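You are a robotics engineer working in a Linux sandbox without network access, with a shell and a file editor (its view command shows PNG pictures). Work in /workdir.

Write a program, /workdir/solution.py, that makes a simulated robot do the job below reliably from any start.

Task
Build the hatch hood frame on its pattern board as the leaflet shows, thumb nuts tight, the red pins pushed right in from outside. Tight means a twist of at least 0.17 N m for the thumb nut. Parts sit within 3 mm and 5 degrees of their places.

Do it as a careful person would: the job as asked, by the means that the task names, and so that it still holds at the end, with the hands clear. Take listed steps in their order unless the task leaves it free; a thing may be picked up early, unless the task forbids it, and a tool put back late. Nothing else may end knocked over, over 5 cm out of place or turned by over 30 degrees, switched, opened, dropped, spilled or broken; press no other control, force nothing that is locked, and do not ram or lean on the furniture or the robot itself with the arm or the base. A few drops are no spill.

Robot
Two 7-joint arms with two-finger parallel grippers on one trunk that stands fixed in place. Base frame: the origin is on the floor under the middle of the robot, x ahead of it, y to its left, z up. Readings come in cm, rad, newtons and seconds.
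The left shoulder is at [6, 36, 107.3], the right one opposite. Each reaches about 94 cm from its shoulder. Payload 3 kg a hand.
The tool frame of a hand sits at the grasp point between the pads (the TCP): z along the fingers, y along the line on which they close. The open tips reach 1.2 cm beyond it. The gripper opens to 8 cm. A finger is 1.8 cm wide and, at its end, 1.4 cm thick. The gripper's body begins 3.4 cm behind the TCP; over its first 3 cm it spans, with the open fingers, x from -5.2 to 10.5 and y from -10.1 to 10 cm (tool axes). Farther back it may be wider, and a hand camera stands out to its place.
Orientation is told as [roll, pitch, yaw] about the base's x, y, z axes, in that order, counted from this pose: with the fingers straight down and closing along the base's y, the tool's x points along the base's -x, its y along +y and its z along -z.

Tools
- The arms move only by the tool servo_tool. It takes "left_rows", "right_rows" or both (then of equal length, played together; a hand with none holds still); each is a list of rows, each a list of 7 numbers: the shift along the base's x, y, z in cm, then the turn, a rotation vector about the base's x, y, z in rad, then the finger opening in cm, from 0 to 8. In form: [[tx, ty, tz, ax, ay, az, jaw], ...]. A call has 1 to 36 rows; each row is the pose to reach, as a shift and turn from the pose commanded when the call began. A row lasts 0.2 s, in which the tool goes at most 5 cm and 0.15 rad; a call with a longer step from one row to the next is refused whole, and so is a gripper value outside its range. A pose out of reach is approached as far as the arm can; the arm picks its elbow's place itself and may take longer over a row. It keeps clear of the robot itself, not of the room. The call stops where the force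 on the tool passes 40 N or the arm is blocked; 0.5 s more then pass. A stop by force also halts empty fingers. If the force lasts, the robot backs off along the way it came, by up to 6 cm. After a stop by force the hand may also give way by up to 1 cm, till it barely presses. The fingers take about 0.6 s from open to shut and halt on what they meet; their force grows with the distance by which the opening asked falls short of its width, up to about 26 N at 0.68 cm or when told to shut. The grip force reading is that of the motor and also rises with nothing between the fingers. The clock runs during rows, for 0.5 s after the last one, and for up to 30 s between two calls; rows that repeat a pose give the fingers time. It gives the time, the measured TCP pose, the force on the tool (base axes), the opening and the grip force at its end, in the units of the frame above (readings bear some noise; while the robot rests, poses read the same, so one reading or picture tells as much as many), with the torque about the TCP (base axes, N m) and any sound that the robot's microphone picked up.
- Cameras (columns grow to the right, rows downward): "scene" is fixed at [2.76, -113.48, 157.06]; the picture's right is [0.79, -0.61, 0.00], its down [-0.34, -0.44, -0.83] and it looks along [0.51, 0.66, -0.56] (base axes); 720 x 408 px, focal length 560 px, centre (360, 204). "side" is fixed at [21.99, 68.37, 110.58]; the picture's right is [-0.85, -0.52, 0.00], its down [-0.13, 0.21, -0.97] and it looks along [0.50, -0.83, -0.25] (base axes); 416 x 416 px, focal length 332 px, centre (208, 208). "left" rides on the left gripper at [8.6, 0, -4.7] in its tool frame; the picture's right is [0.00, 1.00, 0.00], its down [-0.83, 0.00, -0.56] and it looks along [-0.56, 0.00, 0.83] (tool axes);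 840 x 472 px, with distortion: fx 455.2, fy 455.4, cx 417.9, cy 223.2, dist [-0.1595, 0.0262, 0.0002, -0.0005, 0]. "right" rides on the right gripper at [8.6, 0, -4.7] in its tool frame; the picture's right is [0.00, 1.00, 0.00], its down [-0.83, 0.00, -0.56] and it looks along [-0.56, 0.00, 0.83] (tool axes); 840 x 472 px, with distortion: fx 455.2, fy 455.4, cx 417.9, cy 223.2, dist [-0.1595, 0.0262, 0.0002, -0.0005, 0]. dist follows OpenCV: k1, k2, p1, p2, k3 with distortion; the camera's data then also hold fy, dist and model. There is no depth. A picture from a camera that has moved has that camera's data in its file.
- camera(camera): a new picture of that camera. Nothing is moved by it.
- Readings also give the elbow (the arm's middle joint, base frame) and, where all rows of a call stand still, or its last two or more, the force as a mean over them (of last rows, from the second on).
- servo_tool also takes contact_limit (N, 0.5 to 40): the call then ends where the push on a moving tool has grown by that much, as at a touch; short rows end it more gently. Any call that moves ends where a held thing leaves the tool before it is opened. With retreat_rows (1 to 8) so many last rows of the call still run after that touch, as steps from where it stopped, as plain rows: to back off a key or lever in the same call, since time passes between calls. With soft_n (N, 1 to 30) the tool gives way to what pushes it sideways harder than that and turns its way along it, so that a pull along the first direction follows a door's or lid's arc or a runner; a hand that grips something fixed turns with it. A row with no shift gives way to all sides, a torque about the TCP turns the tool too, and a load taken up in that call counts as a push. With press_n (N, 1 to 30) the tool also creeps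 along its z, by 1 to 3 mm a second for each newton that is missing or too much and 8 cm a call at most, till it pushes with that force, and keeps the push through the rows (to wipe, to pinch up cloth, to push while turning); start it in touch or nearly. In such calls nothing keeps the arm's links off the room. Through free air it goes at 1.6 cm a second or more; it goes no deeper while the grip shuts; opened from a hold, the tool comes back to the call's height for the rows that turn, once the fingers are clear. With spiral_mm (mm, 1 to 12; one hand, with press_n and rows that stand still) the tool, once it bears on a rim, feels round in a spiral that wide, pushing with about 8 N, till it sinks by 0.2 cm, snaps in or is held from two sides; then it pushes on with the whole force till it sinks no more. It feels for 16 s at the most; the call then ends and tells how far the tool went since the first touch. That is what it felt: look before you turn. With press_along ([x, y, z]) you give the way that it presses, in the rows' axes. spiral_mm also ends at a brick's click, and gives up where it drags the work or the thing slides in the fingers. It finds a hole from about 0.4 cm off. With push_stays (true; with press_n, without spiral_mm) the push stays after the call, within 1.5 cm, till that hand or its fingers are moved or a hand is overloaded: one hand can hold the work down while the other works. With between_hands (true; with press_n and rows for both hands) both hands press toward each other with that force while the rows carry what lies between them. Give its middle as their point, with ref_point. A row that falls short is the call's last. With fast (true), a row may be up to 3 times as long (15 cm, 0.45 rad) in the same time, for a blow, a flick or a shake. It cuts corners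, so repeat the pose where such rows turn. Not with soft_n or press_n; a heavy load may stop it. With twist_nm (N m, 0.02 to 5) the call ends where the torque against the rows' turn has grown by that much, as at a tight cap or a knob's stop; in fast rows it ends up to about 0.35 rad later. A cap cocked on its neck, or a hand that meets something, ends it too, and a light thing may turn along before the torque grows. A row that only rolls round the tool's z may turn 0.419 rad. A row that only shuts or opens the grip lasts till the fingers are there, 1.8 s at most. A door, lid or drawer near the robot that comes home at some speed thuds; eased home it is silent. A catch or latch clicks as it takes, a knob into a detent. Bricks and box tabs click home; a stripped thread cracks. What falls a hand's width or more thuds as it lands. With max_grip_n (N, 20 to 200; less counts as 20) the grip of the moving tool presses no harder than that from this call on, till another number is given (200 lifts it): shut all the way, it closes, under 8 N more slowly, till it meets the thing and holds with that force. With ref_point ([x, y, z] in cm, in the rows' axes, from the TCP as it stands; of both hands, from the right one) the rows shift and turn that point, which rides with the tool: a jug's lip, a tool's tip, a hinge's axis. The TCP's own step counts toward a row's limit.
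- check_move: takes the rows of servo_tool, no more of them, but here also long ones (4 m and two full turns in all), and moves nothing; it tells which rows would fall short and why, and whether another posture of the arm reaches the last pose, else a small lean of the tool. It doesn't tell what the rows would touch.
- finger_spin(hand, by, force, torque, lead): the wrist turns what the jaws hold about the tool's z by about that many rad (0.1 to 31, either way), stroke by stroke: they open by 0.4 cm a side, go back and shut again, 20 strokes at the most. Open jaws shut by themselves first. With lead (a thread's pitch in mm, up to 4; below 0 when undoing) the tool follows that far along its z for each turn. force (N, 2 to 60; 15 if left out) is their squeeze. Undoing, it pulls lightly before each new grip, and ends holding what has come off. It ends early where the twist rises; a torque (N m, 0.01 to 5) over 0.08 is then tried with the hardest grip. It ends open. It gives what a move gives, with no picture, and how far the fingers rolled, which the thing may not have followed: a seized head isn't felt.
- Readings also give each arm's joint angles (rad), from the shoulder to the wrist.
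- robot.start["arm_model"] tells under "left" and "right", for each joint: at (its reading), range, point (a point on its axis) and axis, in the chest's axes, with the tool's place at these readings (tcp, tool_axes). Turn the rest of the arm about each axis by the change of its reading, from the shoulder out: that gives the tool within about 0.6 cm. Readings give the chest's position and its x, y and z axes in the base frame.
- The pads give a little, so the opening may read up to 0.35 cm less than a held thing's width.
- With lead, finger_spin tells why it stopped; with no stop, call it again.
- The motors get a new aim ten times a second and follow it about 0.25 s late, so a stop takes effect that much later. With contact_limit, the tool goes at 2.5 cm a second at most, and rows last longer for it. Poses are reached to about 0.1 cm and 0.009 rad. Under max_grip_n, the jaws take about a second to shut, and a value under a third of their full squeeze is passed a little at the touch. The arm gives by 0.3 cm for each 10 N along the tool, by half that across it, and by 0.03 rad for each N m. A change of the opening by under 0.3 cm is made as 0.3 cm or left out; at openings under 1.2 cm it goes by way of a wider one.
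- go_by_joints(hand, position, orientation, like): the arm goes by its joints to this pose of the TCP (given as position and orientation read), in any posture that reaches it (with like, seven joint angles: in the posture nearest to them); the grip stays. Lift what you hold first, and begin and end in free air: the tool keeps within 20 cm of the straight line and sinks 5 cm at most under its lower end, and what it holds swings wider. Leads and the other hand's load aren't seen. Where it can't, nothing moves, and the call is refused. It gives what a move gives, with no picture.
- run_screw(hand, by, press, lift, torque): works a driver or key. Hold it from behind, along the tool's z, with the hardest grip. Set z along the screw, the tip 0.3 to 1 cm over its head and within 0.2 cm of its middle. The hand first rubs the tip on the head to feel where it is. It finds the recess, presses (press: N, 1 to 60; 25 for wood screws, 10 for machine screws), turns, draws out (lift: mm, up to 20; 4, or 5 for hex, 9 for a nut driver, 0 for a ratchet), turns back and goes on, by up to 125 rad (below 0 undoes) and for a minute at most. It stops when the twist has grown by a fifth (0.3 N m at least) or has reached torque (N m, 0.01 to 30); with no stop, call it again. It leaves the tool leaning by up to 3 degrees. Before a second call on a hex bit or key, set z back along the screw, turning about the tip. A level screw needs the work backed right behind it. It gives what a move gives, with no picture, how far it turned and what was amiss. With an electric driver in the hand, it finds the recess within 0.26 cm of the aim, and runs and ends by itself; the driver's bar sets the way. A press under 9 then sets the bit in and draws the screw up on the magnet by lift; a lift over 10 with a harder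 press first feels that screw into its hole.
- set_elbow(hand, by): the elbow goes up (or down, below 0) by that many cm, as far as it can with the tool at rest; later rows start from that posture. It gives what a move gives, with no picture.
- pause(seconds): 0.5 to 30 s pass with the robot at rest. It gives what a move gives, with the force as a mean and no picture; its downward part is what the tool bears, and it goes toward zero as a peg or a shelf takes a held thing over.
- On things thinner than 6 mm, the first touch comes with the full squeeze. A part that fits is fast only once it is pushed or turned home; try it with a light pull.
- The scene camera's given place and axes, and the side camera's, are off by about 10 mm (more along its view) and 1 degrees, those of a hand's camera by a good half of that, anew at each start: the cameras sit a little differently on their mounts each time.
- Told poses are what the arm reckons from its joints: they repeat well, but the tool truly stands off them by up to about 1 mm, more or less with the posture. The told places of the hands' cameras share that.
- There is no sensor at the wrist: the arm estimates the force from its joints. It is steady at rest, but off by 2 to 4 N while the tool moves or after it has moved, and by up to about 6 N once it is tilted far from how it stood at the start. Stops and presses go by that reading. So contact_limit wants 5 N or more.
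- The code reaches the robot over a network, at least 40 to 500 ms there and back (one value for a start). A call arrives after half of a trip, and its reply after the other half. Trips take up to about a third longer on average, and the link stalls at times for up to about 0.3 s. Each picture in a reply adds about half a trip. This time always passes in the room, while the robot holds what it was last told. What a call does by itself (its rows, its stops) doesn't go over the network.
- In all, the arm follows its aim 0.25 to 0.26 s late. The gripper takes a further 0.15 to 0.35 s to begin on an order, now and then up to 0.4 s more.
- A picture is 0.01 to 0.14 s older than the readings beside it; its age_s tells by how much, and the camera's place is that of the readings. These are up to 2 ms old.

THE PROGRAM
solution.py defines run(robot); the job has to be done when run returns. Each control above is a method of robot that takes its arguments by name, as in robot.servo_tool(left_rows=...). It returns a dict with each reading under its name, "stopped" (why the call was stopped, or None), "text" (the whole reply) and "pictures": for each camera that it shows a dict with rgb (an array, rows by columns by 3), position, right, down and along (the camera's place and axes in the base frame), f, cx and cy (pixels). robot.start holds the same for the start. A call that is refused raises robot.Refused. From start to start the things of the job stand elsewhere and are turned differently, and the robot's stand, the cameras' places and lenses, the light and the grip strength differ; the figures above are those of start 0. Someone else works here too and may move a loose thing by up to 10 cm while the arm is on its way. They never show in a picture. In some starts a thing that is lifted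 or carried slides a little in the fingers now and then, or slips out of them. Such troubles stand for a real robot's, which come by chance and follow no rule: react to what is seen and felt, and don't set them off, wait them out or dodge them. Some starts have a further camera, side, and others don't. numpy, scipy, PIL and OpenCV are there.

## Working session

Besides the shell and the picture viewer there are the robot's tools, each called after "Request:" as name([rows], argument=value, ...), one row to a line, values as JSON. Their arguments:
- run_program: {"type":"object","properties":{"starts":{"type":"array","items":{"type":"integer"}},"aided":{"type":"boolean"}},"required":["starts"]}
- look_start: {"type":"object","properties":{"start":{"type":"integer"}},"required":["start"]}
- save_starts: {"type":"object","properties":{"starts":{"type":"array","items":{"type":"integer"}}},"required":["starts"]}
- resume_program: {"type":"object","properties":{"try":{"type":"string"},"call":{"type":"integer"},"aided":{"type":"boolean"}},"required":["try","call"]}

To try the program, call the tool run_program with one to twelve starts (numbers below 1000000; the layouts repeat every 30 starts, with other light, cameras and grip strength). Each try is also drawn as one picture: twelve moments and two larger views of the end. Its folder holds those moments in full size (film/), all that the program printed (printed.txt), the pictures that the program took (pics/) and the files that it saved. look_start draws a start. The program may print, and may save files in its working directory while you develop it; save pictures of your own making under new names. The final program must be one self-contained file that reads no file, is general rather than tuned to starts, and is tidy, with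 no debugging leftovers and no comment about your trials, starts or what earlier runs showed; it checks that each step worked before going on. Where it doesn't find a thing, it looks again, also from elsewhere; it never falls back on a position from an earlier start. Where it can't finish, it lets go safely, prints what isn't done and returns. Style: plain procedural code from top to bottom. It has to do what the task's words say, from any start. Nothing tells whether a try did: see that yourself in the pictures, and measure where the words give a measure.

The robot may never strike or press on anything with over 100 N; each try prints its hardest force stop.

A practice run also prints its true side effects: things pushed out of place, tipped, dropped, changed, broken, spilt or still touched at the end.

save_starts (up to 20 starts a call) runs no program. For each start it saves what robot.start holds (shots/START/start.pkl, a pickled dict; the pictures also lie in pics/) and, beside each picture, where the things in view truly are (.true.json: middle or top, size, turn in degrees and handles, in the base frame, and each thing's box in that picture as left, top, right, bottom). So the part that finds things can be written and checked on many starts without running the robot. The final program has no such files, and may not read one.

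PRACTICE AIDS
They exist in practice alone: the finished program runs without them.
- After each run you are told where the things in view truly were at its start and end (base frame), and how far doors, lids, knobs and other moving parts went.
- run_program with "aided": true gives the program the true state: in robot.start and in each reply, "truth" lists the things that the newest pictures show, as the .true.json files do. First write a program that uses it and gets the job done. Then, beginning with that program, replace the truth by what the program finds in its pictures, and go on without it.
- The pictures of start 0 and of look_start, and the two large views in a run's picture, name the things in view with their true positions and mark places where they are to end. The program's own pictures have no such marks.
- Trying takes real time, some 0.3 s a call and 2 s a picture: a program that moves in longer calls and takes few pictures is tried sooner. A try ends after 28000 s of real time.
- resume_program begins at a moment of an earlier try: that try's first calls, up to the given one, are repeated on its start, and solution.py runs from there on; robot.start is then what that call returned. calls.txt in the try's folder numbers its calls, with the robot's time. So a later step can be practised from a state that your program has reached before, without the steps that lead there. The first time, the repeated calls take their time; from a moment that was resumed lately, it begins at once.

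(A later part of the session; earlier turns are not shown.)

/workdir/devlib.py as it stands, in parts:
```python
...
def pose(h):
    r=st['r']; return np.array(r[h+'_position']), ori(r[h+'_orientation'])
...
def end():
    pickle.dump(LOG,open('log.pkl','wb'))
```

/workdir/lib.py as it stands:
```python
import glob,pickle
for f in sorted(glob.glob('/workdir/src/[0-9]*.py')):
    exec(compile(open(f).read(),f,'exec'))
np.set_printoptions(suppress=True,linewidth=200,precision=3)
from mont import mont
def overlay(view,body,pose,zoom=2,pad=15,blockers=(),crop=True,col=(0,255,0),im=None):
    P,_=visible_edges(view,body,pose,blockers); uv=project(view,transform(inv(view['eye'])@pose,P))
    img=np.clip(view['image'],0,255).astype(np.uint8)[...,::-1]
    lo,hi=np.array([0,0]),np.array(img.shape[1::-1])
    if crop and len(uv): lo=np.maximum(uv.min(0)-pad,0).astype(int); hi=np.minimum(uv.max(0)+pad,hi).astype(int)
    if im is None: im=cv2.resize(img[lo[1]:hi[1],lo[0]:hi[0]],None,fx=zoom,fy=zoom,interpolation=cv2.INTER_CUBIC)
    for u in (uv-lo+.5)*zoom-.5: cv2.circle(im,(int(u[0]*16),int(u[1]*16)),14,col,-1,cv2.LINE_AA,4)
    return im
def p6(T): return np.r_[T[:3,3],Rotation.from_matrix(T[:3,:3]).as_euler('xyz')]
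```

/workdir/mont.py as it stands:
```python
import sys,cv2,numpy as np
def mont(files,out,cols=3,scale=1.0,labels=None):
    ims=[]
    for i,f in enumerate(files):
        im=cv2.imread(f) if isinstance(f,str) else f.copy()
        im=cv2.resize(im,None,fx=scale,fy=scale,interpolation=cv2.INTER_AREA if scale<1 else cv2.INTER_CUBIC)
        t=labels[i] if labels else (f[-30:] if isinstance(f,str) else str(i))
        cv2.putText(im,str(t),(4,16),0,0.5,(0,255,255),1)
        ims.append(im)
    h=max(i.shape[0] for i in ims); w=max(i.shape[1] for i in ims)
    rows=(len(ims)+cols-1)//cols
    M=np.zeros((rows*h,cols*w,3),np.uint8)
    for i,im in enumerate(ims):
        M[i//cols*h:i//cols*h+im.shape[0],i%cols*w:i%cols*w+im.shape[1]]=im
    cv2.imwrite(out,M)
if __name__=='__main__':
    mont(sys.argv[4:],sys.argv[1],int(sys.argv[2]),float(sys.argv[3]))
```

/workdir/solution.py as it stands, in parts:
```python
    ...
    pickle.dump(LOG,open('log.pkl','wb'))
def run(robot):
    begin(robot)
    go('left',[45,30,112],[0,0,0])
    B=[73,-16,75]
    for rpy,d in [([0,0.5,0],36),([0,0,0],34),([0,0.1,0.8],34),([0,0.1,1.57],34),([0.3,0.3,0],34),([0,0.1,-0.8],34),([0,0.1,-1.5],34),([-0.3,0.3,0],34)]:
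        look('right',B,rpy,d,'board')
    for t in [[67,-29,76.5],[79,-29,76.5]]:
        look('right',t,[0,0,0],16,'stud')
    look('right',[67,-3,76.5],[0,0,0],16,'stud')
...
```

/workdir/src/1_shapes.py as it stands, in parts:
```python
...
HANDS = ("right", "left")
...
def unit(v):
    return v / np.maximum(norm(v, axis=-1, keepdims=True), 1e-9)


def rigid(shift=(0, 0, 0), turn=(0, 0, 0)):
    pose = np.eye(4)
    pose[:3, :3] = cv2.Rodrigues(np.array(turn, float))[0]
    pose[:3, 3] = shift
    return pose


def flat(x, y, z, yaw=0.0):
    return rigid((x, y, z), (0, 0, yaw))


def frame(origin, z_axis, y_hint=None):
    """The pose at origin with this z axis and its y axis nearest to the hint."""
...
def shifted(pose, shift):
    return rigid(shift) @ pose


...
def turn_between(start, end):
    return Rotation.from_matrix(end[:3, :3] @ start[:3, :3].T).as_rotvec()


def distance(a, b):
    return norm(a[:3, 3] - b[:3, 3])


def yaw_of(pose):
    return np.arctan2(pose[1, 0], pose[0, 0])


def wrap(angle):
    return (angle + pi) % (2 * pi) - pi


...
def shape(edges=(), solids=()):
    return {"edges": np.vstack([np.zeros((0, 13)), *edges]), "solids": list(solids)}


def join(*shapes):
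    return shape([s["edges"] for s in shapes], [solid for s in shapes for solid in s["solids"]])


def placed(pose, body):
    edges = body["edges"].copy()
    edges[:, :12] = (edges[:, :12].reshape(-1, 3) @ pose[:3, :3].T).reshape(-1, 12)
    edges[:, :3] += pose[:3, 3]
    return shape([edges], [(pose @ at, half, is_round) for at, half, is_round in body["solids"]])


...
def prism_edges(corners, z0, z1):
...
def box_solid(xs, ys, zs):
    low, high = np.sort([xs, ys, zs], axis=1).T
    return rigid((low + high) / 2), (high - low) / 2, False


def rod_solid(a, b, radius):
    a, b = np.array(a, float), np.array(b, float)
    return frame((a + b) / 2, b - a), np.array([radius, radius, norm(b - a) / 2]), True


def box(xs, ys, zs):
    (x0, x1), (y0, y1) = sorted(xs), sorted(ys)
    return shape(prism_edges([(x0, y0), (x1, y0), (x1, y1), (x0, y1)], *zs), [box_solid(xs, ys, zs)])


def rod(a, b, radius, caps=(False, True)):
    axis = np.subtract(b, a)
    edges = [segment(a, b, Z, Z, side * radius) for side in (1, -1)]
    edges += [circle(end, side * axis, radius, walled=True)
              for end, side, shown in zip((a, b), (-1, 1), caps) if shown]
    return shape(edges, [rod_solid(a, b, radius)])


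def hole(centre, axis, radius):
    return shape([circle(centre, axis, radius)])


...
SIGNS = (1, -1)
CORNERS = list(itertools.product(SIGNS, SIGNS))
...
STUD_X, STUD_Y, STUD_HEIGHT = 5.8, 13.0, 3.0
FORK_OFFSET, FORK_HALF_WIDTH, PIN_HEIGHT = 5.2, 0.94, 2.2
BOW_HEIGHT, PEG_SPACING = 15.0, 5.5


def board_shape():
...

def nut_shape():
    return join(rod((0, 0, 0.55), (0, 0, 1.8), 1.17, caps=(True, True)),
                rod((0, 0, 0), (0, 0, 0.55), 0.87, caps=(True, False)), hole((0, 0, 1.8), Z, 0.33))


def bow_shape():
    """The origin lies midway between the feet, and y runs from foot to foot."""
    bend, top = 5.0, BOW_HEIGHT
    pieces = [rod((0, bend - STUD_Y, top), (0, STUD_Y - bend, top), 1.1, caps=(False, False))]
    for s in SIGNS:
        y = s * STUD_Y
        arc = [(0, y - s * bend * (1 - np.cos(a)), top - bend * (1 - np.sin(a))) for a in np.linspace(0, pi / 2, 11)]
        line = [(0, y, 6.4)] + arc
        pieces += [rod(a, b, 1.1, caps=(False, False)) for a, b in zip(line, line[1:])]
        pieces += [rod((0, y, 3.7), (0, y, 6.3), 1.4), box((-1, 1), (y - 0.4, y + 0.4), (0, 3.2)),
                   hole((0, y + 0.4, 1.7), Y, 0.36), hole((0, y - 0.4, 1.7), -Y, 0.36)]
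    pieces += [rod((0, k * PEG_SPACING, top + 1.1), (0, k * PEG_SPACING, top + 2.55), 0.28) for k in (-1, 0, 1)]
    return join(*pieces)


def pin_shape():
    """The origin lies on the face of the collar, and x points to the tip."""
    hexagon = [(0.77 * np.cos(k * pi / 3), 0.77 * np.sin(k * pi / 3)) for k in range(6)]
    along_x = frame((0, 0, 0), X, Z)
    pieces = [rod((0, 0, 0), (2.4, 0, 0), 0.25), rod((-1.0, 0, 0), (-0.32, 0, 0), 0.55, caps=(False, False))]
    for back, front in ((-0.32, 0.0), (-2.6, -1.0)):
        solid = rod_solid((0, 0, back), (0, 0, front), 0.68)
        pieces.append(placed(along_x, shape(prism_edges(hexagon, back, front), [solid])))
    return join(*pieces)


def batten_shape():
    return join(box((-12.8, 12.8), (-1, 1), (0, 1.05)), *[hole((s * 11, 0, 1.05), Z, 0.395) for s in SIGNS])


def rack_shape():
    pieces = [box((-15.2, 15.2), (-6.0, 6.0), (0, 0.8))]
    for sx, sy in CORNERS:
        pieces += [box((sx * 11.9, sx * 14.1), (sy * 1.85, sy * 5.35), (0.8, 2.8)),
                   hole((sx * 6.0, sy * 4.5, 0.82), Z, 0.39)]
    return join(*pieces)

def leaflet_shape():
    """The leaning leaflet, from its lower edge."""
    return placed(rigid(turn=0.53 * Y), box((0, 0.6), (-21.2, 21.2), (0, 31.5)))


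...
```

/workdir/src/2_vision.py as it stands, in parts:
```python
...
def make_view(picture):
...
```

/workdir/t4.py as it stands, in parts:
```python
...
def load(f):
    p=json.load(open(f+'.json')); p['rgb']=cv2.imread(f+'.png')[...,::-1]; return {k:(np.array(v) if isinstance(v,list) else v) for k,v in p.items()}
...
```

View /workdir/tmp/m.png

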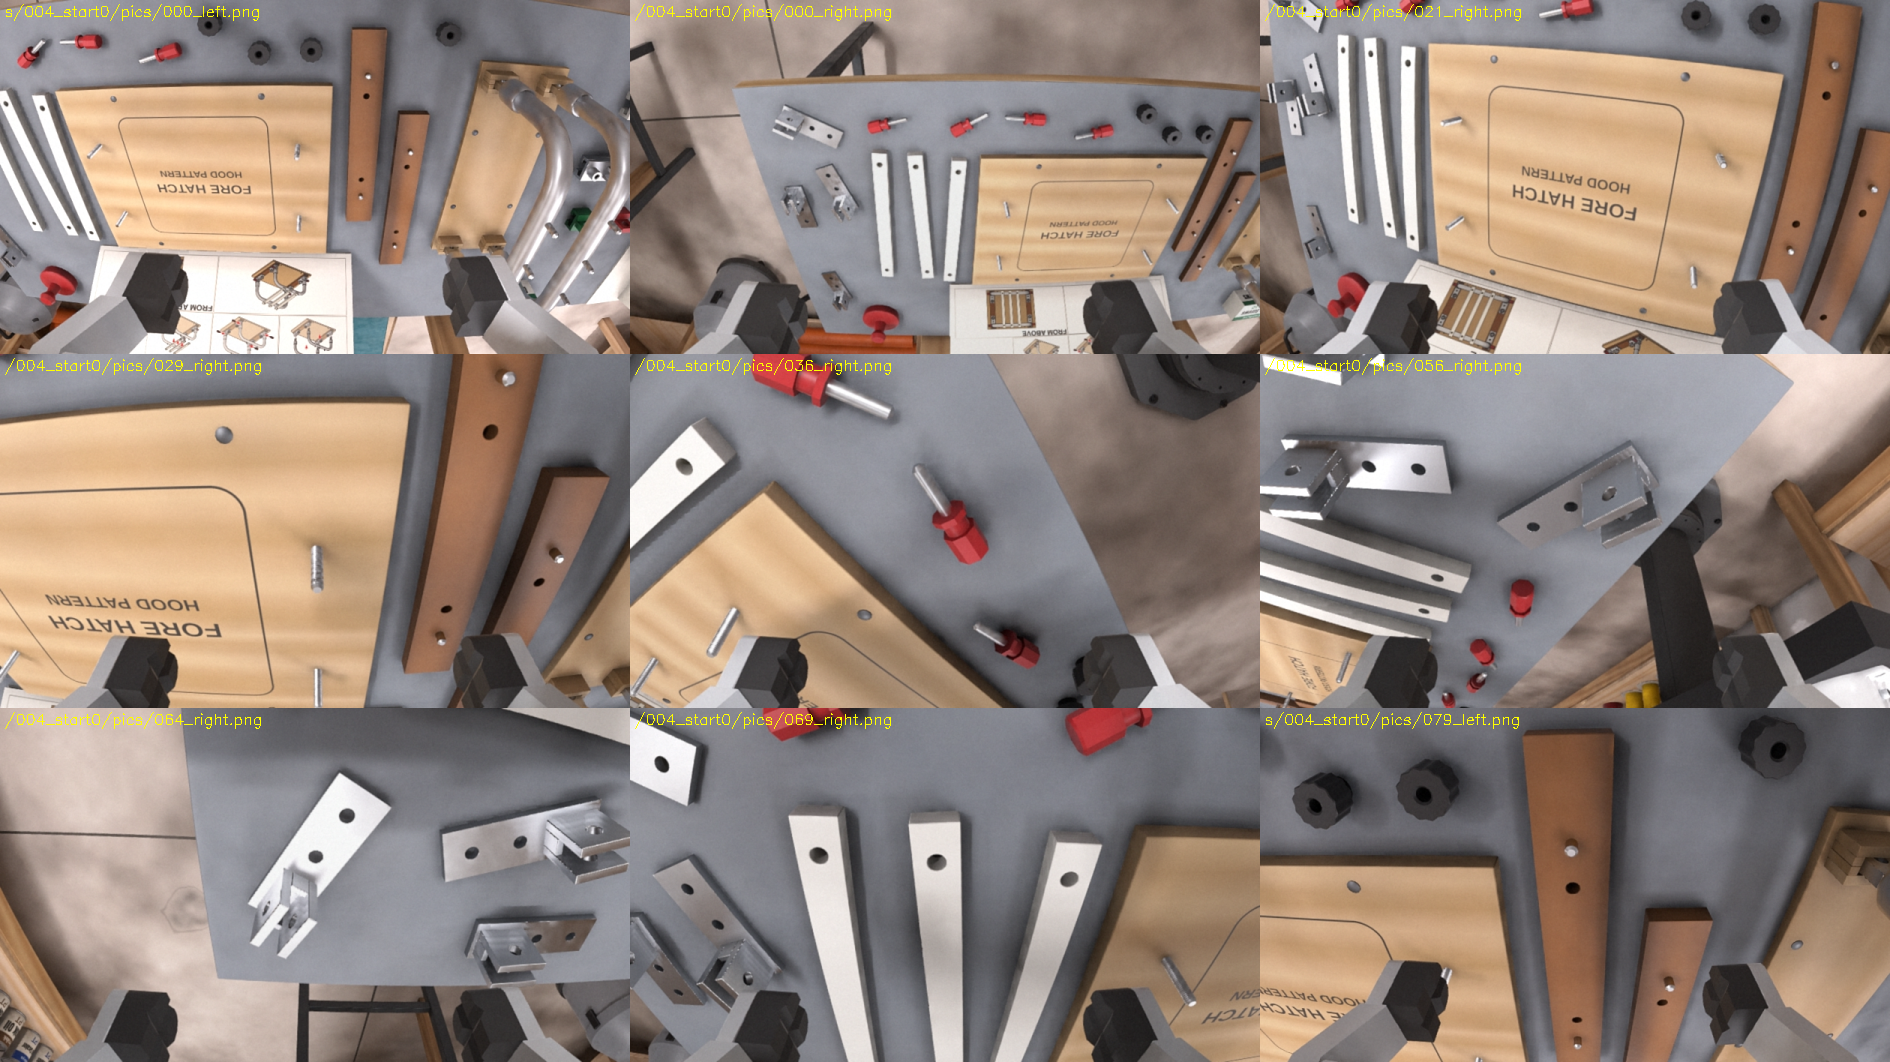

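```bash
cd /workdir && python3 -c "
from mont import mont
import glob,pickle
f=sorted(glob.glob('runs/004_start0/pics/*.png'))
g=sorted(glob.glob('runs/004_start0/film/*'))
print(g)
mont([f[3],f[-3],g[3],g[6]],'tmp/m.png',2,1.0)
s=pickle.load(open('shots/0/start.pkl','rb'))
import pprint; pprint.pprint(s['arm_model'],width=200)
"; head -20 runs/004_start0/calls.txt
```

```text
['runs/004_start0/film/00_0s.png', 'runs/004_start0/film/01_12s.png', 'runs/004_start0/film/02_25s.png', 'runs/004_start0/film/03_38s.png', 'runs/004_start0/film/04_49s.png', 'runs/004_start0/film/05_61s.png', 'runs/004_start0/film/06_80s.png', 'runs/004_start0/film/07_95s.png', 'runs/004_start0/film/08_107s.png', 'runs/004_start0/film/09_120s.png', 'runs/004_start0/film/10_138s.png', 'runs/004_start0/film/11_153s.png']
{'left': {'at': [0.50981, 0.25691, 0.12828, 1.76453, -0.0356, 1.1219, 0.64944],
          'axis': [[0.0, 0.0, -1.0], [0.4879, 0.8729, 0.0], [-0.2218, 0.124, -0.9672], [0.5919, 0.8053, -0.0325], [-0.7177, 0.545, 0.4334], [0.6046, 0.7965, -0.0005], [-0.0002, 0.0007, 1.0]],
          'point': [[6.0, 36.0, 0.0], [6.0, 36.0, 0.0], [13.01, 32.08, 30.56], [19.4, 27.3, 28.48], [49.99, 4.45, 19.27], [49.99, 4.45, 19.27], [57.0, -0.88, 8.58]],
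          'range': [[-2.86234, 2.86234], [-1.72788, 1.72788], [-2.86234, 2.86234], [0.10472, 3.03687], [-2.86234, 2.86234], [-0.57596, 3.12414], [-3.64774, 2.07694]],
          'slides': [False, False, False, False, False, False, False],
          'tcp': [57.0, -0.89, -1.42],
          'tool_axes': [[-1.0, -0.0002, -0.0002], [-0.0002, 1.0, -0.0007], [0.0002, -0.0007, -1.0]]},
 'right': {'at': [-0.04573, -0.46932, 0.00227, 2.5028, 0.0007, 1.10794, -0.04451],
           'axis': [[0.0, 0.0, 1.0], [0.0457, 0.999, 0.0], [-0.4518, 0.0207, 0.8919], [0.0436, 0.9991, -0.0011], [0.894, -0.0395, -0.4463], [0.0439, 0.999, -0.0004], [0.0001, -0.0004, -1.0]],
           'point': [[6.0, -36.0, 0.0], [6.0, -36.0, 0.0], [-8.28, -35.35, 28.18], [-0.93, -35.66, 31.91], [37.08, -37.33, 22.16], [37.08, -37.33, 22.16], [45.88, -37.72, 11.46]],
           'range': [[-2.86234, 2.86234], [-1.72788, 1.72788], [-2.86234, 2.86234], [0.10472, 3.03687], [-2.86234, 2.86234], [-0.57596, 3.12414], [-3.64774, 2.07694]],
           'slides': [False, False, False, False, False, False, False],
           'tcp': [45.88, -37.73, 1.46],
           'tool_axes': [[-1.0, -0.0005, -0.0001], [-0.0005, 1.0, -0.0004], [0.0001, -0.0004, -1.0]]}}
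1 2.9 s servo_tool
2 6.2 s servo_tool
3 6.5 s camera
4 9.1 s servo_tool
5 9.4 s camera
6 12.1 s servo_tool
7 12.4 s camera
8 14.9 s servo_tool
9 15.2 s camera
10 19.1 s servo_tool
11 19.4 s camera
12 22.1 s servo_tool
13 22.4 s camera
14 24.9 s servo_tool
15 25.1 s camera
16 29.1 s servo_tool
17 29.4 s camera
18 32.1 s servo_tool
19 32.4 s camera
20 34.3 s servo_tool
```

View /workdir/tmp/m.png

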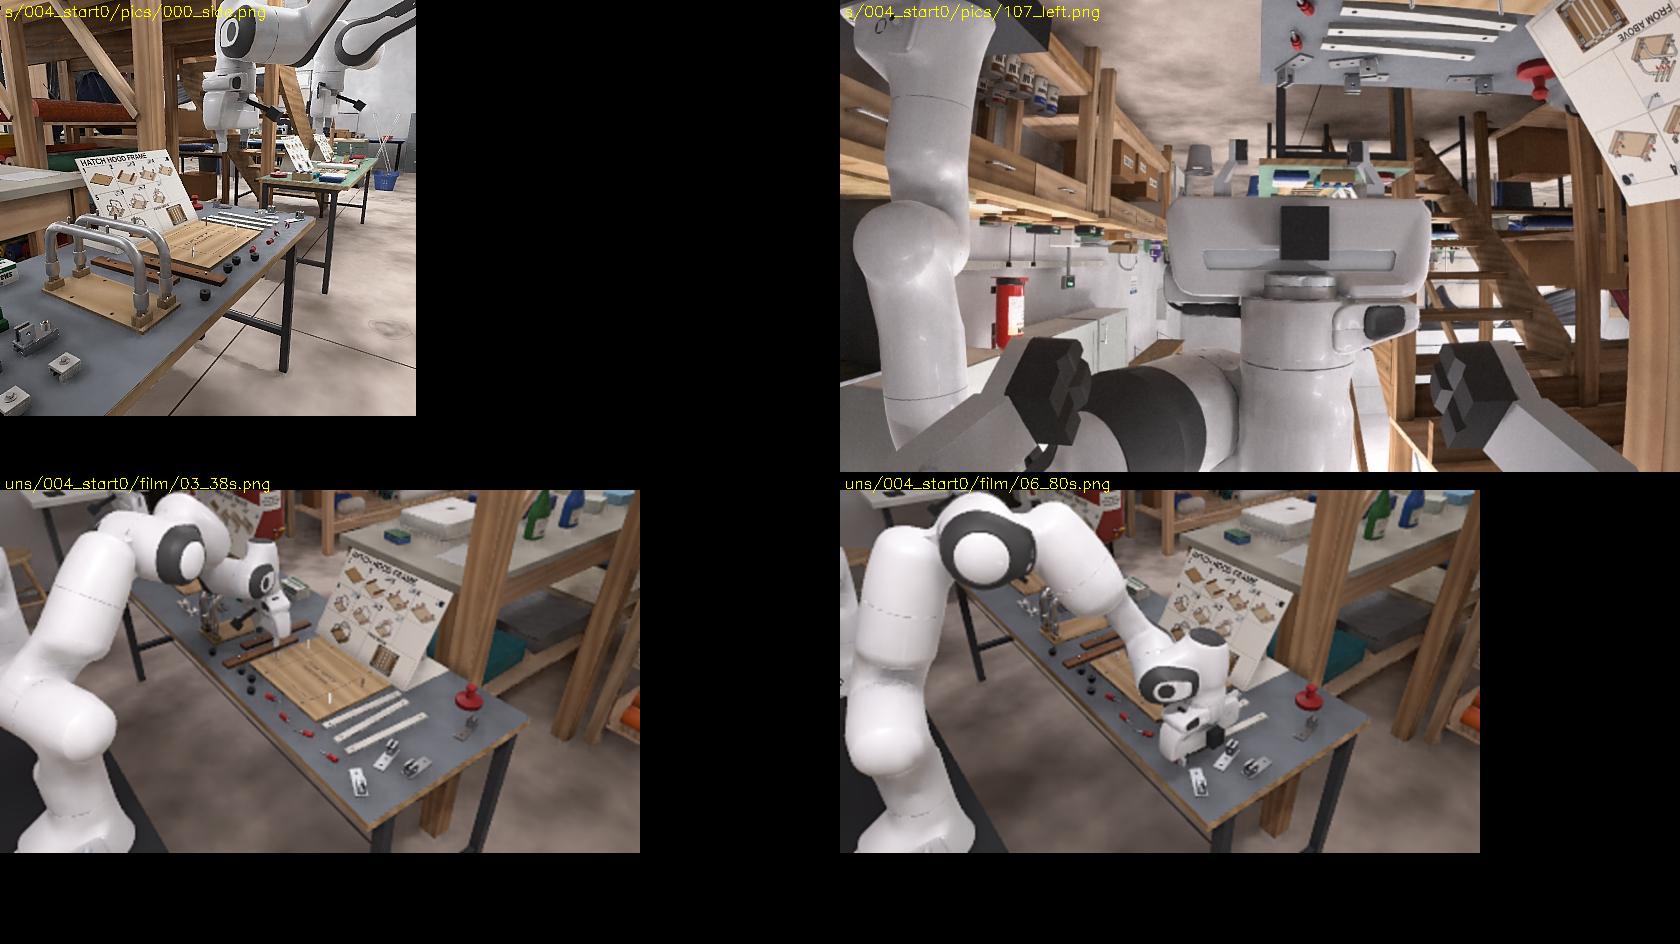

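```bash
cd /workdir && python3 - <<'EOF'
import re
s=open('src/1_shapes.py').read()
old=s[s.index('def nut_shape():'):s.index('def leaflet_shape():')]
new='''def nut_shape():
    return join(rod((0, 0, 0.5), (0, 0, NUT_HEIGHT), 1.15, caps=(True, True)),
                rod((0, 0, 0), (0, 0, 0.5), 0.75, caps=(True, False)), hole((0, 0, NUT_HEIGHT), Z, 0.32))


def bow_shape():
    """The origin lies midway between the feet, and y runs from foot to foot."""
    bend, top = 5.0, BOW_HEIGHT
    pieces = [rod((0, bend - STUD_Y, top), (0, STUD_Y - bend, top), 1.09, caps=(False, False))]
    for s in SIGNS:
        y = s * STUD_Y
        arc = [(0, y - s * bend * (1 - np.cos(a)), top - bend * (1 - np.sin(a))) for a in np.linspace(0, pi / 2, 11)]
        line = [(0, y, 6.4)] + arc
        pieces += [rod(a, b, 1.09, caps=(False, False)) for a, b in zip(line, line[1:])]
        pieces += [rod((0, y, 3.85), (0, y, 6.35), 1.39), box((-1, 1), (y - 0.4, y + 0.4), (0, 3.2)),
                   hole((0, y + 0.4, 1.7), Y, 0.36), hole((0, y - 0.4, 1.7), -Y, 0.36)]
    pieces += [rod((0, k * PEG_SPACING, top + 1.1), (0, k * PEG_SPACING, top + 2.55), 0.27) for k in (-1, 0, 1)]
    return join(*pieces)


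def pin_shape():
    """The origin lies on the face of the collar, and x points to the tip."""
    octagon = [(0.8 * np.cos(a), 0.8 * np.sin(a)) for a in np.arange(0.5, 8) * pi / 4]
    along_x = frame((0, 0, 0), X, Z)
    pieces = [rod((0, 0, 0), (PIN_LENGTH, 0, 0), 0.25), rod((-1.0, 0, 0), (-0.31, 0, 0), 0.545, caps=(False, False))]
    for back, front in ((-0.31, 0.0), (-2.55, -1.0)):
        solid = rod_solid((0, 0, back), (0, 0, front), PIN_RADIUS - 0.02)
        pieces.append(placed(along_x, shape(prism_edges(octagon, back, front), [solid])))
    return join(*pieces)


def batten_shape():
    return join(box((-12.8, 12.8), (-1, 1), (0, 1.05)), *[hole((s * 11, 0, 1.05), Z, 0.395) for s in SIGNS])


def rack_shape():
    pieces = [box((-15.0, 15.0), (-5.66, 5.66), (0, 0.8))]
    for sx, sy in CORNERS:
        pieces += [box((sx * 11.9, sx * 14.1), (sy * 1.89, sy * 5.31), (0.8, 2.6)),
                   hole((sx * 6.0, sy * 4.46, 0.82), Z, 0.39)]
    return join(*pieces)


'''
s=s.replace(old,new)
s=s.replace("BOW_HEIGHT, PEG_SPACING = 15.0, 5.5\n","BOW_HEIGHT, PEG_SPACING = 15.0, 5.5\nNUT_HEIGHT, PIN_LENGTH, PIN_RADIUS = 2.0, 2.38, 0.74\n")
open('src/1_shapes.py','w').write(s)
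EOF
cat > src/3_arms.py <<'EOF'


# ---------------------------------------------------------------- the arms

SHOULDERS = {"right": np.array([6.0, -36.0, 107.3]), "left": np.array([6.0, 36.0, 107.3])}
UPPER_ARM, FOREARM, WRIST_BACK, WRIST_OFFSET = 32.66, 39.28, 20.7, 8.8
LONGEST_SPAN = 70.8
ROLL_MIDDLE, ROLL_RANGE = {"right": 0.785, "left": -0.785}, 2.86
FINGERS_DOWN = rigid(turn=pi * Y)
CAMERA = frame((8.6, 0, -4.75), (-0.5624, 0, 0.8269)) @ flat(0, 0, 0, pi / 2)
HAND_SOLIDS = [box_solid((-2.2, 2.2), (-10.1, 10.1), (-6.5, -3.4)), box_solid((-3.2, 3.2), (-10.2, 10.2), (-10.8, -6.5)),
               box_solid((-5.2, -2.2), (-1.7, 1.7), (-8.1, -4.5)), box_solid((-1, 1), (-13, 13), (-11, -9)),
               box_solid((-2.5, 2.5), (-8.8, 8.8), (-15.5, -10.8)), rod_solid((0, 0, -10.8), (0, 0, -16), 4.5),
               rod_solid((2.8, 0, -9.3), (8.6, 0, -6.9), 0.7),
               (CAMERA @ rigid((0, 0, -1.05)), np.array([1.5, 1.45, 1.15]), False)]


def hand_pose(position, yaw=0.0, lean=(0, 0, 0)):
    """A hand that points down with this yaw, and is then leaned by a turn about a level axis."""
    return rigid(position, lean) @ flat(0, 0, 0, yaw) @ FINGERS_DOWN


def posture(hand, pose):
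    """How the arm stands with its elbow up: elbow, wrist frame, span of the arm, roll of the hand, bend of the wrist."""
    shoulder, fingers = SHOULDERS[hand], pose[:3, 2]
    flange = pose[:3, 3] - WRIST_BACK * fingers
    forearm = unit(flange - shoulder)
    for _ in range(4):
        out = unit(forearm - fingers * (forearm @ fingers))
        wrist = flange - WRIST_OFFSET * out
        span, line = norm(wrist - shoulder), unit(wrist - shoulder)
        along = min((span ** 2 + UPPER_ARM ** 2 - FOREARM ** 2) / (2 * span), UPPER_ARM)
        elbow = shoulder + along * line + np.sqrt(UPPER_ARM ** 2 - along ** 2) * unit(Z - line * line[2])
        forearm = unit(wrist - elbow)
    roll = ROLL_MIDDLE[hand] + wrap(np.arctan2(-out @ pose[:3, 1], -out @ pose[:3, 0]) * -1 - ROLL_MIDDLE[hand])
    bend = np.arccos(forearm @ fingers) * np.sign(np.cross(forearm, fingers) @ np.cross(Z, line))
    return elbow, frame(wrist, fingers, np.cross(out, fingers)), span, roll, bend


def reachable(hand, pose, spare=0.0):
    _, _, span, roll, bend = posture(hand, pose)
    return 32 < span < LONGEST_SPAN - spare and abs(roll - ROLL_MIDDLE[hand]) < ROLL_RANGE - 0.1 - 0.1 * spare and bend > 0.25


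def finger_solids(opening):
    return [box_solid((-width, width), (s * opening / 2, s * (opening / 2 + thickness)), zs) for s in SIGNS
            for width, thickness, zs in ((0.9, 1.4, (-0.5, 1.2)), (1.0, 2.0, (-1.8, -0.5)), (1.05, 2.6, (-3.4, -1.8)))]


def arm_solids(hand, pose):
    """The solids from the gripper's body up to the elbow."""
    elbow, wrist, *_ = posture(hand, pose)
    centre, side, back = wrist[:3, 3], wrist[:3, 1], unit(elbow - wrist[:3, 3])
    housing = box_solid((-13.2, 0), (-4.6, 4.6), (-8.2, 5.1))
    return [(pose @ at, half, is_round) for at, half, is_round in HAND_SOLIDS] + [
        (wrist @ housing[0], *housing[1:]), rod_solid(centre - 5.6 * side, centre + 12.5 * side, 5.4),
        rod_solid(centre + 8.5 * side, centre + 5 * side + 20 * back, 4.2), rod_solid(centre + 14 * back, elbow, 6.5)]


def gap(solids, points, limit=3.0):
    """The least distance from the points to the solids, if under the limit; below zero for a point inside."""
    centres = np.array([at[:3, 3] for at, _, _ in solids])
    radii = np.array([norm(half) for _, half, _ in solids]) + limit
    points = points[((points > (centres - radii[:, None]).min(0)) & (points < (centres + radii[:, None]).max(0))).all(1)]
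    near = (points ** 2).sum(1) - 2 * centres @ points.T < (radii ** 2 - (centres ** 2).sum(1))[:, None]
    for (at, half, is_round), mask in zip(solids, near):
        if mask.any():
            local = np.abs((points[mask] - at[:3, 3]) @ at[:3, :3])
            if is_round:
                local[:, 0], local[:, 1] = np.hypot(local[:, 0], local[:, 1]), -9
            beyond = local - half
            limit = min(limit, (norm(np.maximum(beyond, 0), axis=1) + np.minimum(beyond.max(1), 0)).min())
    return limit


def lowest(solids):
    return min(at[2, 3] - (np.hypot(*at[2, :2]) * half[0] + abs(at[2, 2]) * half[2] if is_round else np.abs(at[2, :3]) @ half)
               for at, half, is_round in solids)


def yaw_and_lean(hand, pose):
    """The arguments of hand_pose for this pose, with the yaw counted within the range of the wrist."""
    axis = np.cross(-Z, pose[:3, 2])
    lean = unit(axis) * np.arctan2(norm(axis), -pose[2, 2])
    yaw = yaw_of(rigid(turn=-lean) @ pose @ FINGERS_DOWN)
    x, y, _ = pose[:3, 3] - SHOULDERS[hand]
    expected = np.arctan2(y, x) + posture(hand, pose)[3]
    return expected + wrap(yaw - expected), lean


def between(hand, start, end, step, turn):
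    """Poses from start, which is left out, to end, at most step and turn apart."""
    (yaw0, lean0), (yaw1, lean1) = yaw_and_lean(hand, start), yaw_and_lean(hand, end)
    count = int(max(distance(start, end) / step, (abs(yaw1 - yaw0) + norm(lean1 - lean0)) / turn)) + 1
    return [hand_pose(start[:3, 3] + t * (end[:3, 3] - start[:3, 3]), yaw0 + t * (yaw1 - yaw0), lean0 + t * (lean1 - lean0))
            for t in np.arange(1, count + 1) / count]
EOF
python3 - <<'EOF'
import sys; sys.path.insert(0,'/workdir')
from lib import *
print(CAMERA)
for s in (0,1,8):
    st=pickle.load(open(f'/workdir/shots/{s}/start.pkl','rb'))
    for h in HANDS:
        T=rigid(st[h+'_position'],Rotation.from_euler('xyz',st[h+'_orientation']).as_rotvec())@FINGERS_DOWN
        e,w,sp,roll,bend=posture(h,T); print(h,e,st[h+'_elbow'],sp,roll,bend,st[h+'_joint angles'][5:], w[:3,:2].T.ravel())
        print(p6(inv(T@CAMERA)@make_view(st['pictures'][h])['told']))
for y in (0,1,3,-2,3.5): 
    T=hand_pose((60,-36,90),y,(0.2,-0.3,0)); print(y,posture('right',T)[3:],yaw_and_lean('right',T))
EOF
```

```text
[[ 0.    -0.827 -0.562  8.6  ]
 [ 1.     0.     0.     0.   ]
 [ 0.    -0.562  0.827 -4.75 ]
 [ 0.     0.     0.     1.   ]]
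right [ -0.926 -35.701 139.216] [-0.91, -35.7, 139.21] 38.20128135124825 -0.04310267567895798 1.3198025351109022 [1.108, -0.044] [-0.999  0.043 -0.     0.043  0.999  0.   ]
[ 0.     0.052  0.048 -0.002 -0.002 -0.002]
left [ 18.93   26.65  135.797] [19.38, 27.31, 135.81] 57.46482865072572 -0.626086139319569 1.333684568535683 [1.122, 0.649] [-0.81   0.586 -0.     0.586  0.81   0.   ]
[-0.01  -0.033 -0.059 -0.002 -0.002 -0.002]
right [ -1.796 -34.417 138.976] [-1.6, -33.61, 139.0] 32.85782510584028 -0.20035319356232517 1.1779732527966433 [0.967, -0.223] [-0.98   0.199 -0.     0.199  0.98   0.   ]
[ 0.11   0.044  0.042 -0.001  0.001 -0.001]
left [  6.517  35.525 139.952] [5.9, 34.9, 139.91] 44.71646683987611 -0.7465318386434364 1.3087818977938261 [1.096, 0.719] [-0.737  0.675 -0.     0.675  0.737 -0.006]
[-0.001  0.04  -0.076 -0.002  0.    -0.001]
right [ -9.661 -34.957 135.941] [-9.6, -33.9, 135.89] 27.462479044742857 -0.06650283703332616 1.263773892689431 [1.052, -0.094] [-0.998  0.066 -0.     0.066  0.998  0.   ]
[ 0.07   0.038  0.05  -0.001  0.    -0.001]
left [  7.575  34.527 139.889] [6.99, 33.9, 139.9] 43.33809458705747 -0.7516532047744499 1.215650214659894 [1.005, 0.728] [-0.731  0.683 -0.     0.683  0.731  0.   ]
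[-0.04   0.034 -0.05  -0.001  0.     0.001]
0 (np.float64(-0.4052017382428922), np.float64(0.47181024709186975)) (np.float64(-1.1102230246251565e-16), array([ 0.2, -0.3,  0. ]))
1 (np.float64(-1.4052017382428925), np.float64(0.47181024709187)) (np.float64(1.0), array([ 0.2, -0.3,  0. ]))
3 (np.float64(2.8779835689366937), np.float64(0.47181024709187)) (np.float64(3.0), array([ 0.2, -0.3,  0. ]))
-2 (np.float64(1.5947982617571084), np.float64(0.47181024709187025)) (np.float64(4.283185307179586), array([ 0.2, -0.3,  0. ]))
3.5 (np.float64(2.3779835689366937), np.float64(0.47181024709187)) (np.float64(3.5), array([ 0.2, -0.3,  0. ]))
```

```bash
cd /workdir && python3 - <<'EOF'
s=open('src/3_arms.py').read()
old=s[s.index('def posture('):s.index('def finger_solids')]
new='''def posture(hand, pose):
    """How the arm stands with its elbow up: elbow, wrist frame, span of the arm, roll of the hand, bend of the wrist."""
    shoulder, fingers = SHOULDERS[hand], pose[:3, 2]
    flange = pose[:3, 3] - WRIST_BACK * fingers
    forearm = unit(flange - shoulder)
    for _ in range(4):
        out = unit(forearm - fingers * (forearm @ fingers))
        wrist = flange - WRIST_OFFSET * out
        span, line = norm(wrist - shoulder), unit(wrist - shoulder)
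        along = min((span ** 2 + UPPER_ARM ** 2 - FOREARM ** 2) / (2 * span), UPPER_ARM)
        hinge = unit(np.array([-line[1], line[0], 0]))
        elbow = shoulder + along * line + np.sqrt(UPPER_ARM ** 2 - along ** 2) * unit(Z - line * line[2])
        forearm = rigid(turn=FOREARM_KINK * hinge)[:3, :3] @ unit(wrist - elbow)
    roll = ROLL_MIDDLE[hand] + wrap(np.arctan2(-out @ pose[:3, 1], -out @ pose[:3, 0]) - ROLL_MIDDLE[hand])
    wrist_frame = frame(wrist, fingers, np.cross(out, fingers))
    return elbow, wrist_frame, span, roll, np.arccos(forearm @ fingers) * np.sign(wrist_frame[:3, 1] @ hinge)


def reachable(hand, pose, spare=0.0):
    _, _, span, roll, bend = posture(hand, pose)
    return 26 < span < LONGEST_SPAN - spare and abs(roll - ROLL_MIDDLE[hand]) < ROLL_RANGE - 0.1 - 0.1 * spare and bend > 0.25


'''
s=s.replace(old,new).replace("UPPER_ARM, FOREARM, WRIST_BACK, WRIST_OFFSET = 32.66, 39.28, 20.7, 8.8","UPPER_ARM, FOREARM, FOREARM_KINK, WRIST_BACK, WRIST_OFFSET = 32.66, 39.28, 0.212, 20.7, 8.8")
open('src/3_arms.py','w').write(s)
EOF
cat > src/4_moves.py <<'EOF'


# ---------------------------------------------------------------- moving

rig = {}  # the robot, its latest readings, and for each hand its opening, its load and its camera's true place


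def command(name, **arguments):
    reply = getattr(rig["robot"], name)(**arguments)
    rig["readings"].update(reply)
    return reply


def reading(hand, name):
    return np.array(rig["readings"][f"{hand}_{name}"], float)


def tool(hand):
    turn = Rotation.from_euler("xyz", reading(hand, "orientation")).as_rotvec()
    return rigid(reading(hand, "position"), turn) @ FINGERS_DOWN


def play(hand, poses, **options):
    """Runs the hand through the poses, a row for each. Returns why it stopped, or None."""
    for k in range(0, len(poses), 36):
        start = tool(hand)
        rows = [[*(pose[:3, 3] - start[:3, 3]), *turn_between(start, pose), rig["opening"][hand]] for pose in poses[k:k + 36]]
        stopped = command("servo_tool", **{f"{hand}_rows": np.round(rows, 4).tolist()}, **options)["stopped"]
        if stopped:
            return stopped
    return None


def move(hand, *targets, step=3.0, turn=0.12, **options):
    """Straight moves from target to target."""
    poses = [tool(hand)]
    for target in targets:
        poses += between(hand, poses[-1], target, step, turn)
    return play(hand, poses[1:] + poses[-1:], **options)


def set_fingers(hand, opening, **options):
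    rig["opening"][hand] = opening
    play(hand, [tool(hand)] * 3, **options)
    return float(reading(hand, "finger_gap"))
EOF
cat > devkit.py <<'EOF'

# ======== development harness ========
import pickle as _pickle, time as _time
np.set_printoptions(suppress=True,linewidth=200,precision=3)
def p6(T): return np.r_[T[:3,3],Rotation.from_matrix(T[:3,:3]).as_euler('xyz')]
class Recorder:
    def __init__(s,robot): s._r=robot; s.start=robot.start; s.Refused=robot.Refused; s.log=[('start',{},s._slim(robot.start))]
    def _slim(s,r):
        r=dict(r); r['pictures']={k:{**v,'rgb':None} for k,v in r.get('pictures',{}).items()}; return r
    def __getattr__(s,name):
        f=getattr(s._r,name)
        def g(**kw):
            try: r=f(**kw)
            except s.Refused as e:
                s.log.append((name,kw,str(e))); raise
            s.log.append((name,kw,s._slim(r))); return r
        return g
    def save(s): _pickle.dump(s.log,open('log.pkl','wb'))
def run(robot):
    rec=Recorder(robot)
    try: dev_run(rec)
    finally: rec.save()
EOF
cat > build.py <<'EOF'
import sys,glob
src=''.join(open(f).read() for f in sorted(glob.glob('/workdir/src/[0-9]*.py')))
if len(sys.argv)>1:
    src=src.replace('def run(robot):','def real_run(robot):')+open('/workdir/devkit.py').read()+''.join(open(f).read() for f in sys.argv[1:])
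open('/workdir/solution.py','w').write(src)
compile(src,'solution.py','exec'); print(len(src.splitlines()),'lines')
EOF
mkdir -p exp; cat > exp/e1.py <<'EOF'
def dev_run(robot):
    rig.update(robot=robot,readings=dict(robot.start),opening={h:8.0 for h in HANDS})
    def rep(h,T,tag=''):
        t=tool(h); e,w,sp,roll,bend=posture(h,T); q=reading(h,'joint angles')
        print(tag,'err',t[:3,3]-T[:3,3],turn_between(T,t),'span %.1f roll %.2f/%.2f bend %.2f/%.2f q5 %.2f q4 %.2f'%(sp,roll,q[6],bend,q[5],q[4],q[3]),'elbow',e-reading(h,'elbow'),'F',reading(h,'wrist_force'),rig['readings']['stopped'],rig['readings']['time_s'])
    def cam(h):
        v=make_view(command('camera',camera=h)['pictures'][h]); print('   cam-tool',p6(inv(tool(h)@CAMERA)@v['told']),'cam',p6(v['told']))
    move('left',hand_pose((45,38,110)))
    h='right'
    for T in [hand_pose((70,-25,90)),hand_pose((78,-20,85),0.5,(0,-0.3,0))]:
        move(h,T); rep(h,T,'arrive'); cam(h)
        command('pause',seconds=1); rep(h,T,'pause'); cam(h)
        for k in range(3): move(h,T); rep(h,T,'again')
        cam(h)
        for d in (0.02,0.05,0.1,0.2,0.0):
            T2=shifted(T,(d,-d,0)); move(h,T2); rep(h,T2,'step %.2f'%d)
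        cam(h)
    for T in [hand_pose((80,-20,84)),hand_pose((82,-20,84)),hand_pose((83,-20,84)),hand_pose((84,-20,84)),hand_pose((85,-20,84)),hand_pose((82,-5,86),0,(0,-0.4,0)),hand_pose((87,2,86),0,(0,-0.55,0)),hand_pose((87,-28,86),1.57,(0.7,0,0)),hand_pose((65,-28,86),1.57,(0.7,0,0)),hand_pose((58,-28,86),1.57,(0.7,-0.3,0)),hand_pose((58,-28,86),-1.57,(-0.7,0,0)),hand_pose((58,-40,86),0,(0,-0.5,0)),hand_pose((58,-40,86),3.1,(0,-0.7,0)),hand_pose((58,-40,86),3.1,(0,0.5,0)),hand_pose((58,-40,90),0)]:
        move(h,T); rep(h,T,'far'); move(h,T); rep(h,T,'   again')
    print(rig['readings']['text'])
    print(rig['readings'].get('truth'))
EOF
python3 build.py exp/e1.py
```

```text
673 lines
```

Request:
run_program(starts=[0], aided=true)

```text
start 0: the program ran to its end; ended at 115 s after 62 calls; force stops 0; side effects: none; picture: runs/005_start0/film.png
truly, at the start (base frame, cm): teak pad middle [69.3, 5.0, 75.0], turned -88.0 degrees; teak pad middle [78.8, 11.1, 75.0], turned -88.0 degrees; deck mount middle [67.9, -53.5, 75.6], turned -71.0 degrees; quick pin middle [58.7, -18.3, 74.7], turned -167.0 degrees; deck mount middle [71.6, -59.9, 75.6], turned 94.0 degrees; quick pin middle [56.6, -27.7, 74.7], turned 175.0 degrees; deck mount middle [91.3, -58.2, 75.6], turned -77.0 degrees; quick pin middle [57.3, -34.6, 74.7], turned -150.0 degrees; deck mount middle [57.7, -55.2, 75.6], turned 150.0 degrees; quick pin middle [57.2, -44.8, 74.7], turned -167.0 degrees; hood bow middle [74.0, 27.1, 83.6], turned 0.0 degrees; hood bow middle [74.0, 19.9, 83.6], turned 0.0 degrees; roof batten middle [75.5, -36.5, 74.5], turned -93.0 degrees; roof batten middle [74.6, -41.3, 74.5], turned -88.0 degrees; roof batten middle [74.2,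 -47.2, 74.5], turned -93.0 degrees; thumb nut middle [56.2, 12.9, 75.0], turned -107.0 degrees
truly, at the end (base frame, cm): teak pad middle [69.3, 5.0, 75.0], turned -88.0 degrees; teak pad middle [78.8, 11.1, 75.0], turned -88.0 degrees; deck mount middle [67.9, -53.5, 75.6], turned -71.0 degrees; quick pin middle [58.7, -18.3, 74.7], turned -167.0 degrees; deck mount middle [71.6, -59.9, 75.6], turned 94.0 degrees; quick pin middle [56.6, -27.7, 74.7], turned 175.0 degrees; deck mount middle [91.3, -58.2, 75.6], turned -77.0 degrees; quick pin middle [57.3, -34.6, 74.7], turned -150.0 degrees; deck mount middle [57.7, -55.2, 75.6], turned 150.0 degrees; quick pin middle [57.2, -44.8, 74.7], turned -167.0 degrees; hood bow middle [74.0, 27.1, 83.6], turned 0.0 degrees; hood bow middle [74.0, 19.9, 83.6], turned 0.0 degrees; roof batten middle [75.5, -36.5, 74.5], turned -93.0 degrees; roof batten middle [74.6, -41.3, 74.5], turned -88.0 degrees; roof batten middle [74.2, -47.2, 74.5], turned -93.0 degrees; thumb nut middle [56.2, 12.9, 75.0], turned -107.0 degrees
_force: [-0.1, 0.1, -0.8]
right_ft_torque: [0.0, 0.05, 0.21]
right_finger_gap: 8.0
right_grasp_force: 0.0
right_joint angles: [-1.436, 0.99, 1.443, 2.225, -1.154, 1.138, 0.658]
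right_elbow: [17.7, -61.6, 123.81]
right joints allow a turn about the tool's z of: [1.92, -4.363]
chest position: [0.0, 0.01, 107.3]
chest axes: [[1.0, 0.0, 0.0], [0.0, 1.0, 0.0], [0.0, 0.0, 1.0]]
[{'name': 'teak pad', 'centre': [69.3, 5.0, 75.0], 'size': [3.6, 26.4, 2.0], 'yaw': -88.0, 'tilt': 0, 'foot_top_z': [74.0, 76.0]}, {'name': 'teak pad', 'centre': [78.8, 11.1, 75.0], 'size': [3.6, 26.4, 2.0], 'yaw': -88.0, 'tilt': 0, 'foot_top_z': [74.0, 76.0]}, {'name': 'deck mount', 'centre': [67.9, -53.5, 75.6], 'size': [2.8, 8.2, 3.3], 'yaw': -71.0, 'tilt': 0, 'foot_top_z': [74.0, 77.3]}, {'name': 'quick pin', 'centre': [58.7, -18.3, 74.7], 'size': [1.5, 1.5, 5.1], 'yaw': -167.0, 'tilt': 90, 'foot_top_z': [74.0, 75.5]}, {'name': 'deck mount', 'centre': [71.6, -59.9, 75.6], 'size': [2.8, 8.2, 3.3], 'yaw': 94.0, 'tilt': 0, 'foot_top_z': [74.0, 77.3]}, {'name': 'quick pin', 'centre': [56.6, -27.7, 74.7], 'size': [1.5, 1.5, 5.1], 'yaw': 175.0, 'tilt': 90, 'foot_top_z': [74.0, 75.5]}, {'name': 'deck mount', 'centre': [91.3, -58.2, 75.6], 'size': [2.8, 8.2, 3.3], 'yaw': -77.0, 'tilt': 0, 'foot_top_z': [74.0, 77.3]}, {'name': 'quick pin', 'centre': [57.3, -34.6, 74.7], 'size': [1.5, 1.5, 5.1], 'yaw': -150.0, 'tilt': 90, 'foot_top_z': [74.0, 75.5]}, {'name': 'deck mount', 'centre': [57.7, -55.2, 75.6], 'size': [2.8, 8.2, 3.3], 'yaw': 150.0, 'tilt': 0, 'foot_top_z': [74.0, 77.3]}, {'name': 'quick pin', 'centre': [57.2, -44.8, 74.7], 'size': [1.5, 1.5, 5.1], 'yaw': -167.0, 'tilt': 90, 'foot_top_z': [74.0, 75.5]}, {'name': 'hood bow', 'centre': [74.0, 27.1, 83.6], 'size': [28.8, 2.8, 17.6], 'yaw': 0.0, 'tilt': 0, 'foot_top_z': [74.8, 92.4]}, {'name': 'hood bow', 'centre': [74.0, 19.9, 83.6], 'size': [28.8, 2.8, 17.6], 'yaw': 0.0, 'tilt': 0, 'foot_top_z': [74.8, 92.4]}, {'name': 'roof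 batten', 'centre': [75.5, -36.5, 74.5], 'size': [2.0, 25.6, 1.1], 'yaw': -93.0, 'tilt': 0, 'foot_top_z': [74.0, 75.1]}, {'name': 'roof batten', 'centre': [74.6, -41.3, 74.5], 'size': [2.0, 25.6, 1.1], 'yaw': -88.0, 'tilt': 0, 'foot_top_z': [74.0, 75.1]}, {'name': 'roof batten', 'centre': [74.2, -47.2, 74.5], 'size': [2.0, 25.6, 1.1], 'yaw': -93.0, 'tilt': 0, 'foot_top_z': [74.0, 75.1]}, {'name': 'thumb nut', 'centre': [56.2, 12.9, 75.0], 'size': [2.4, 2.4, 2.0], 'yaw': -107.0, 'tilt': 0, 'foot_top_z': [74.0, 76.0]}]
```

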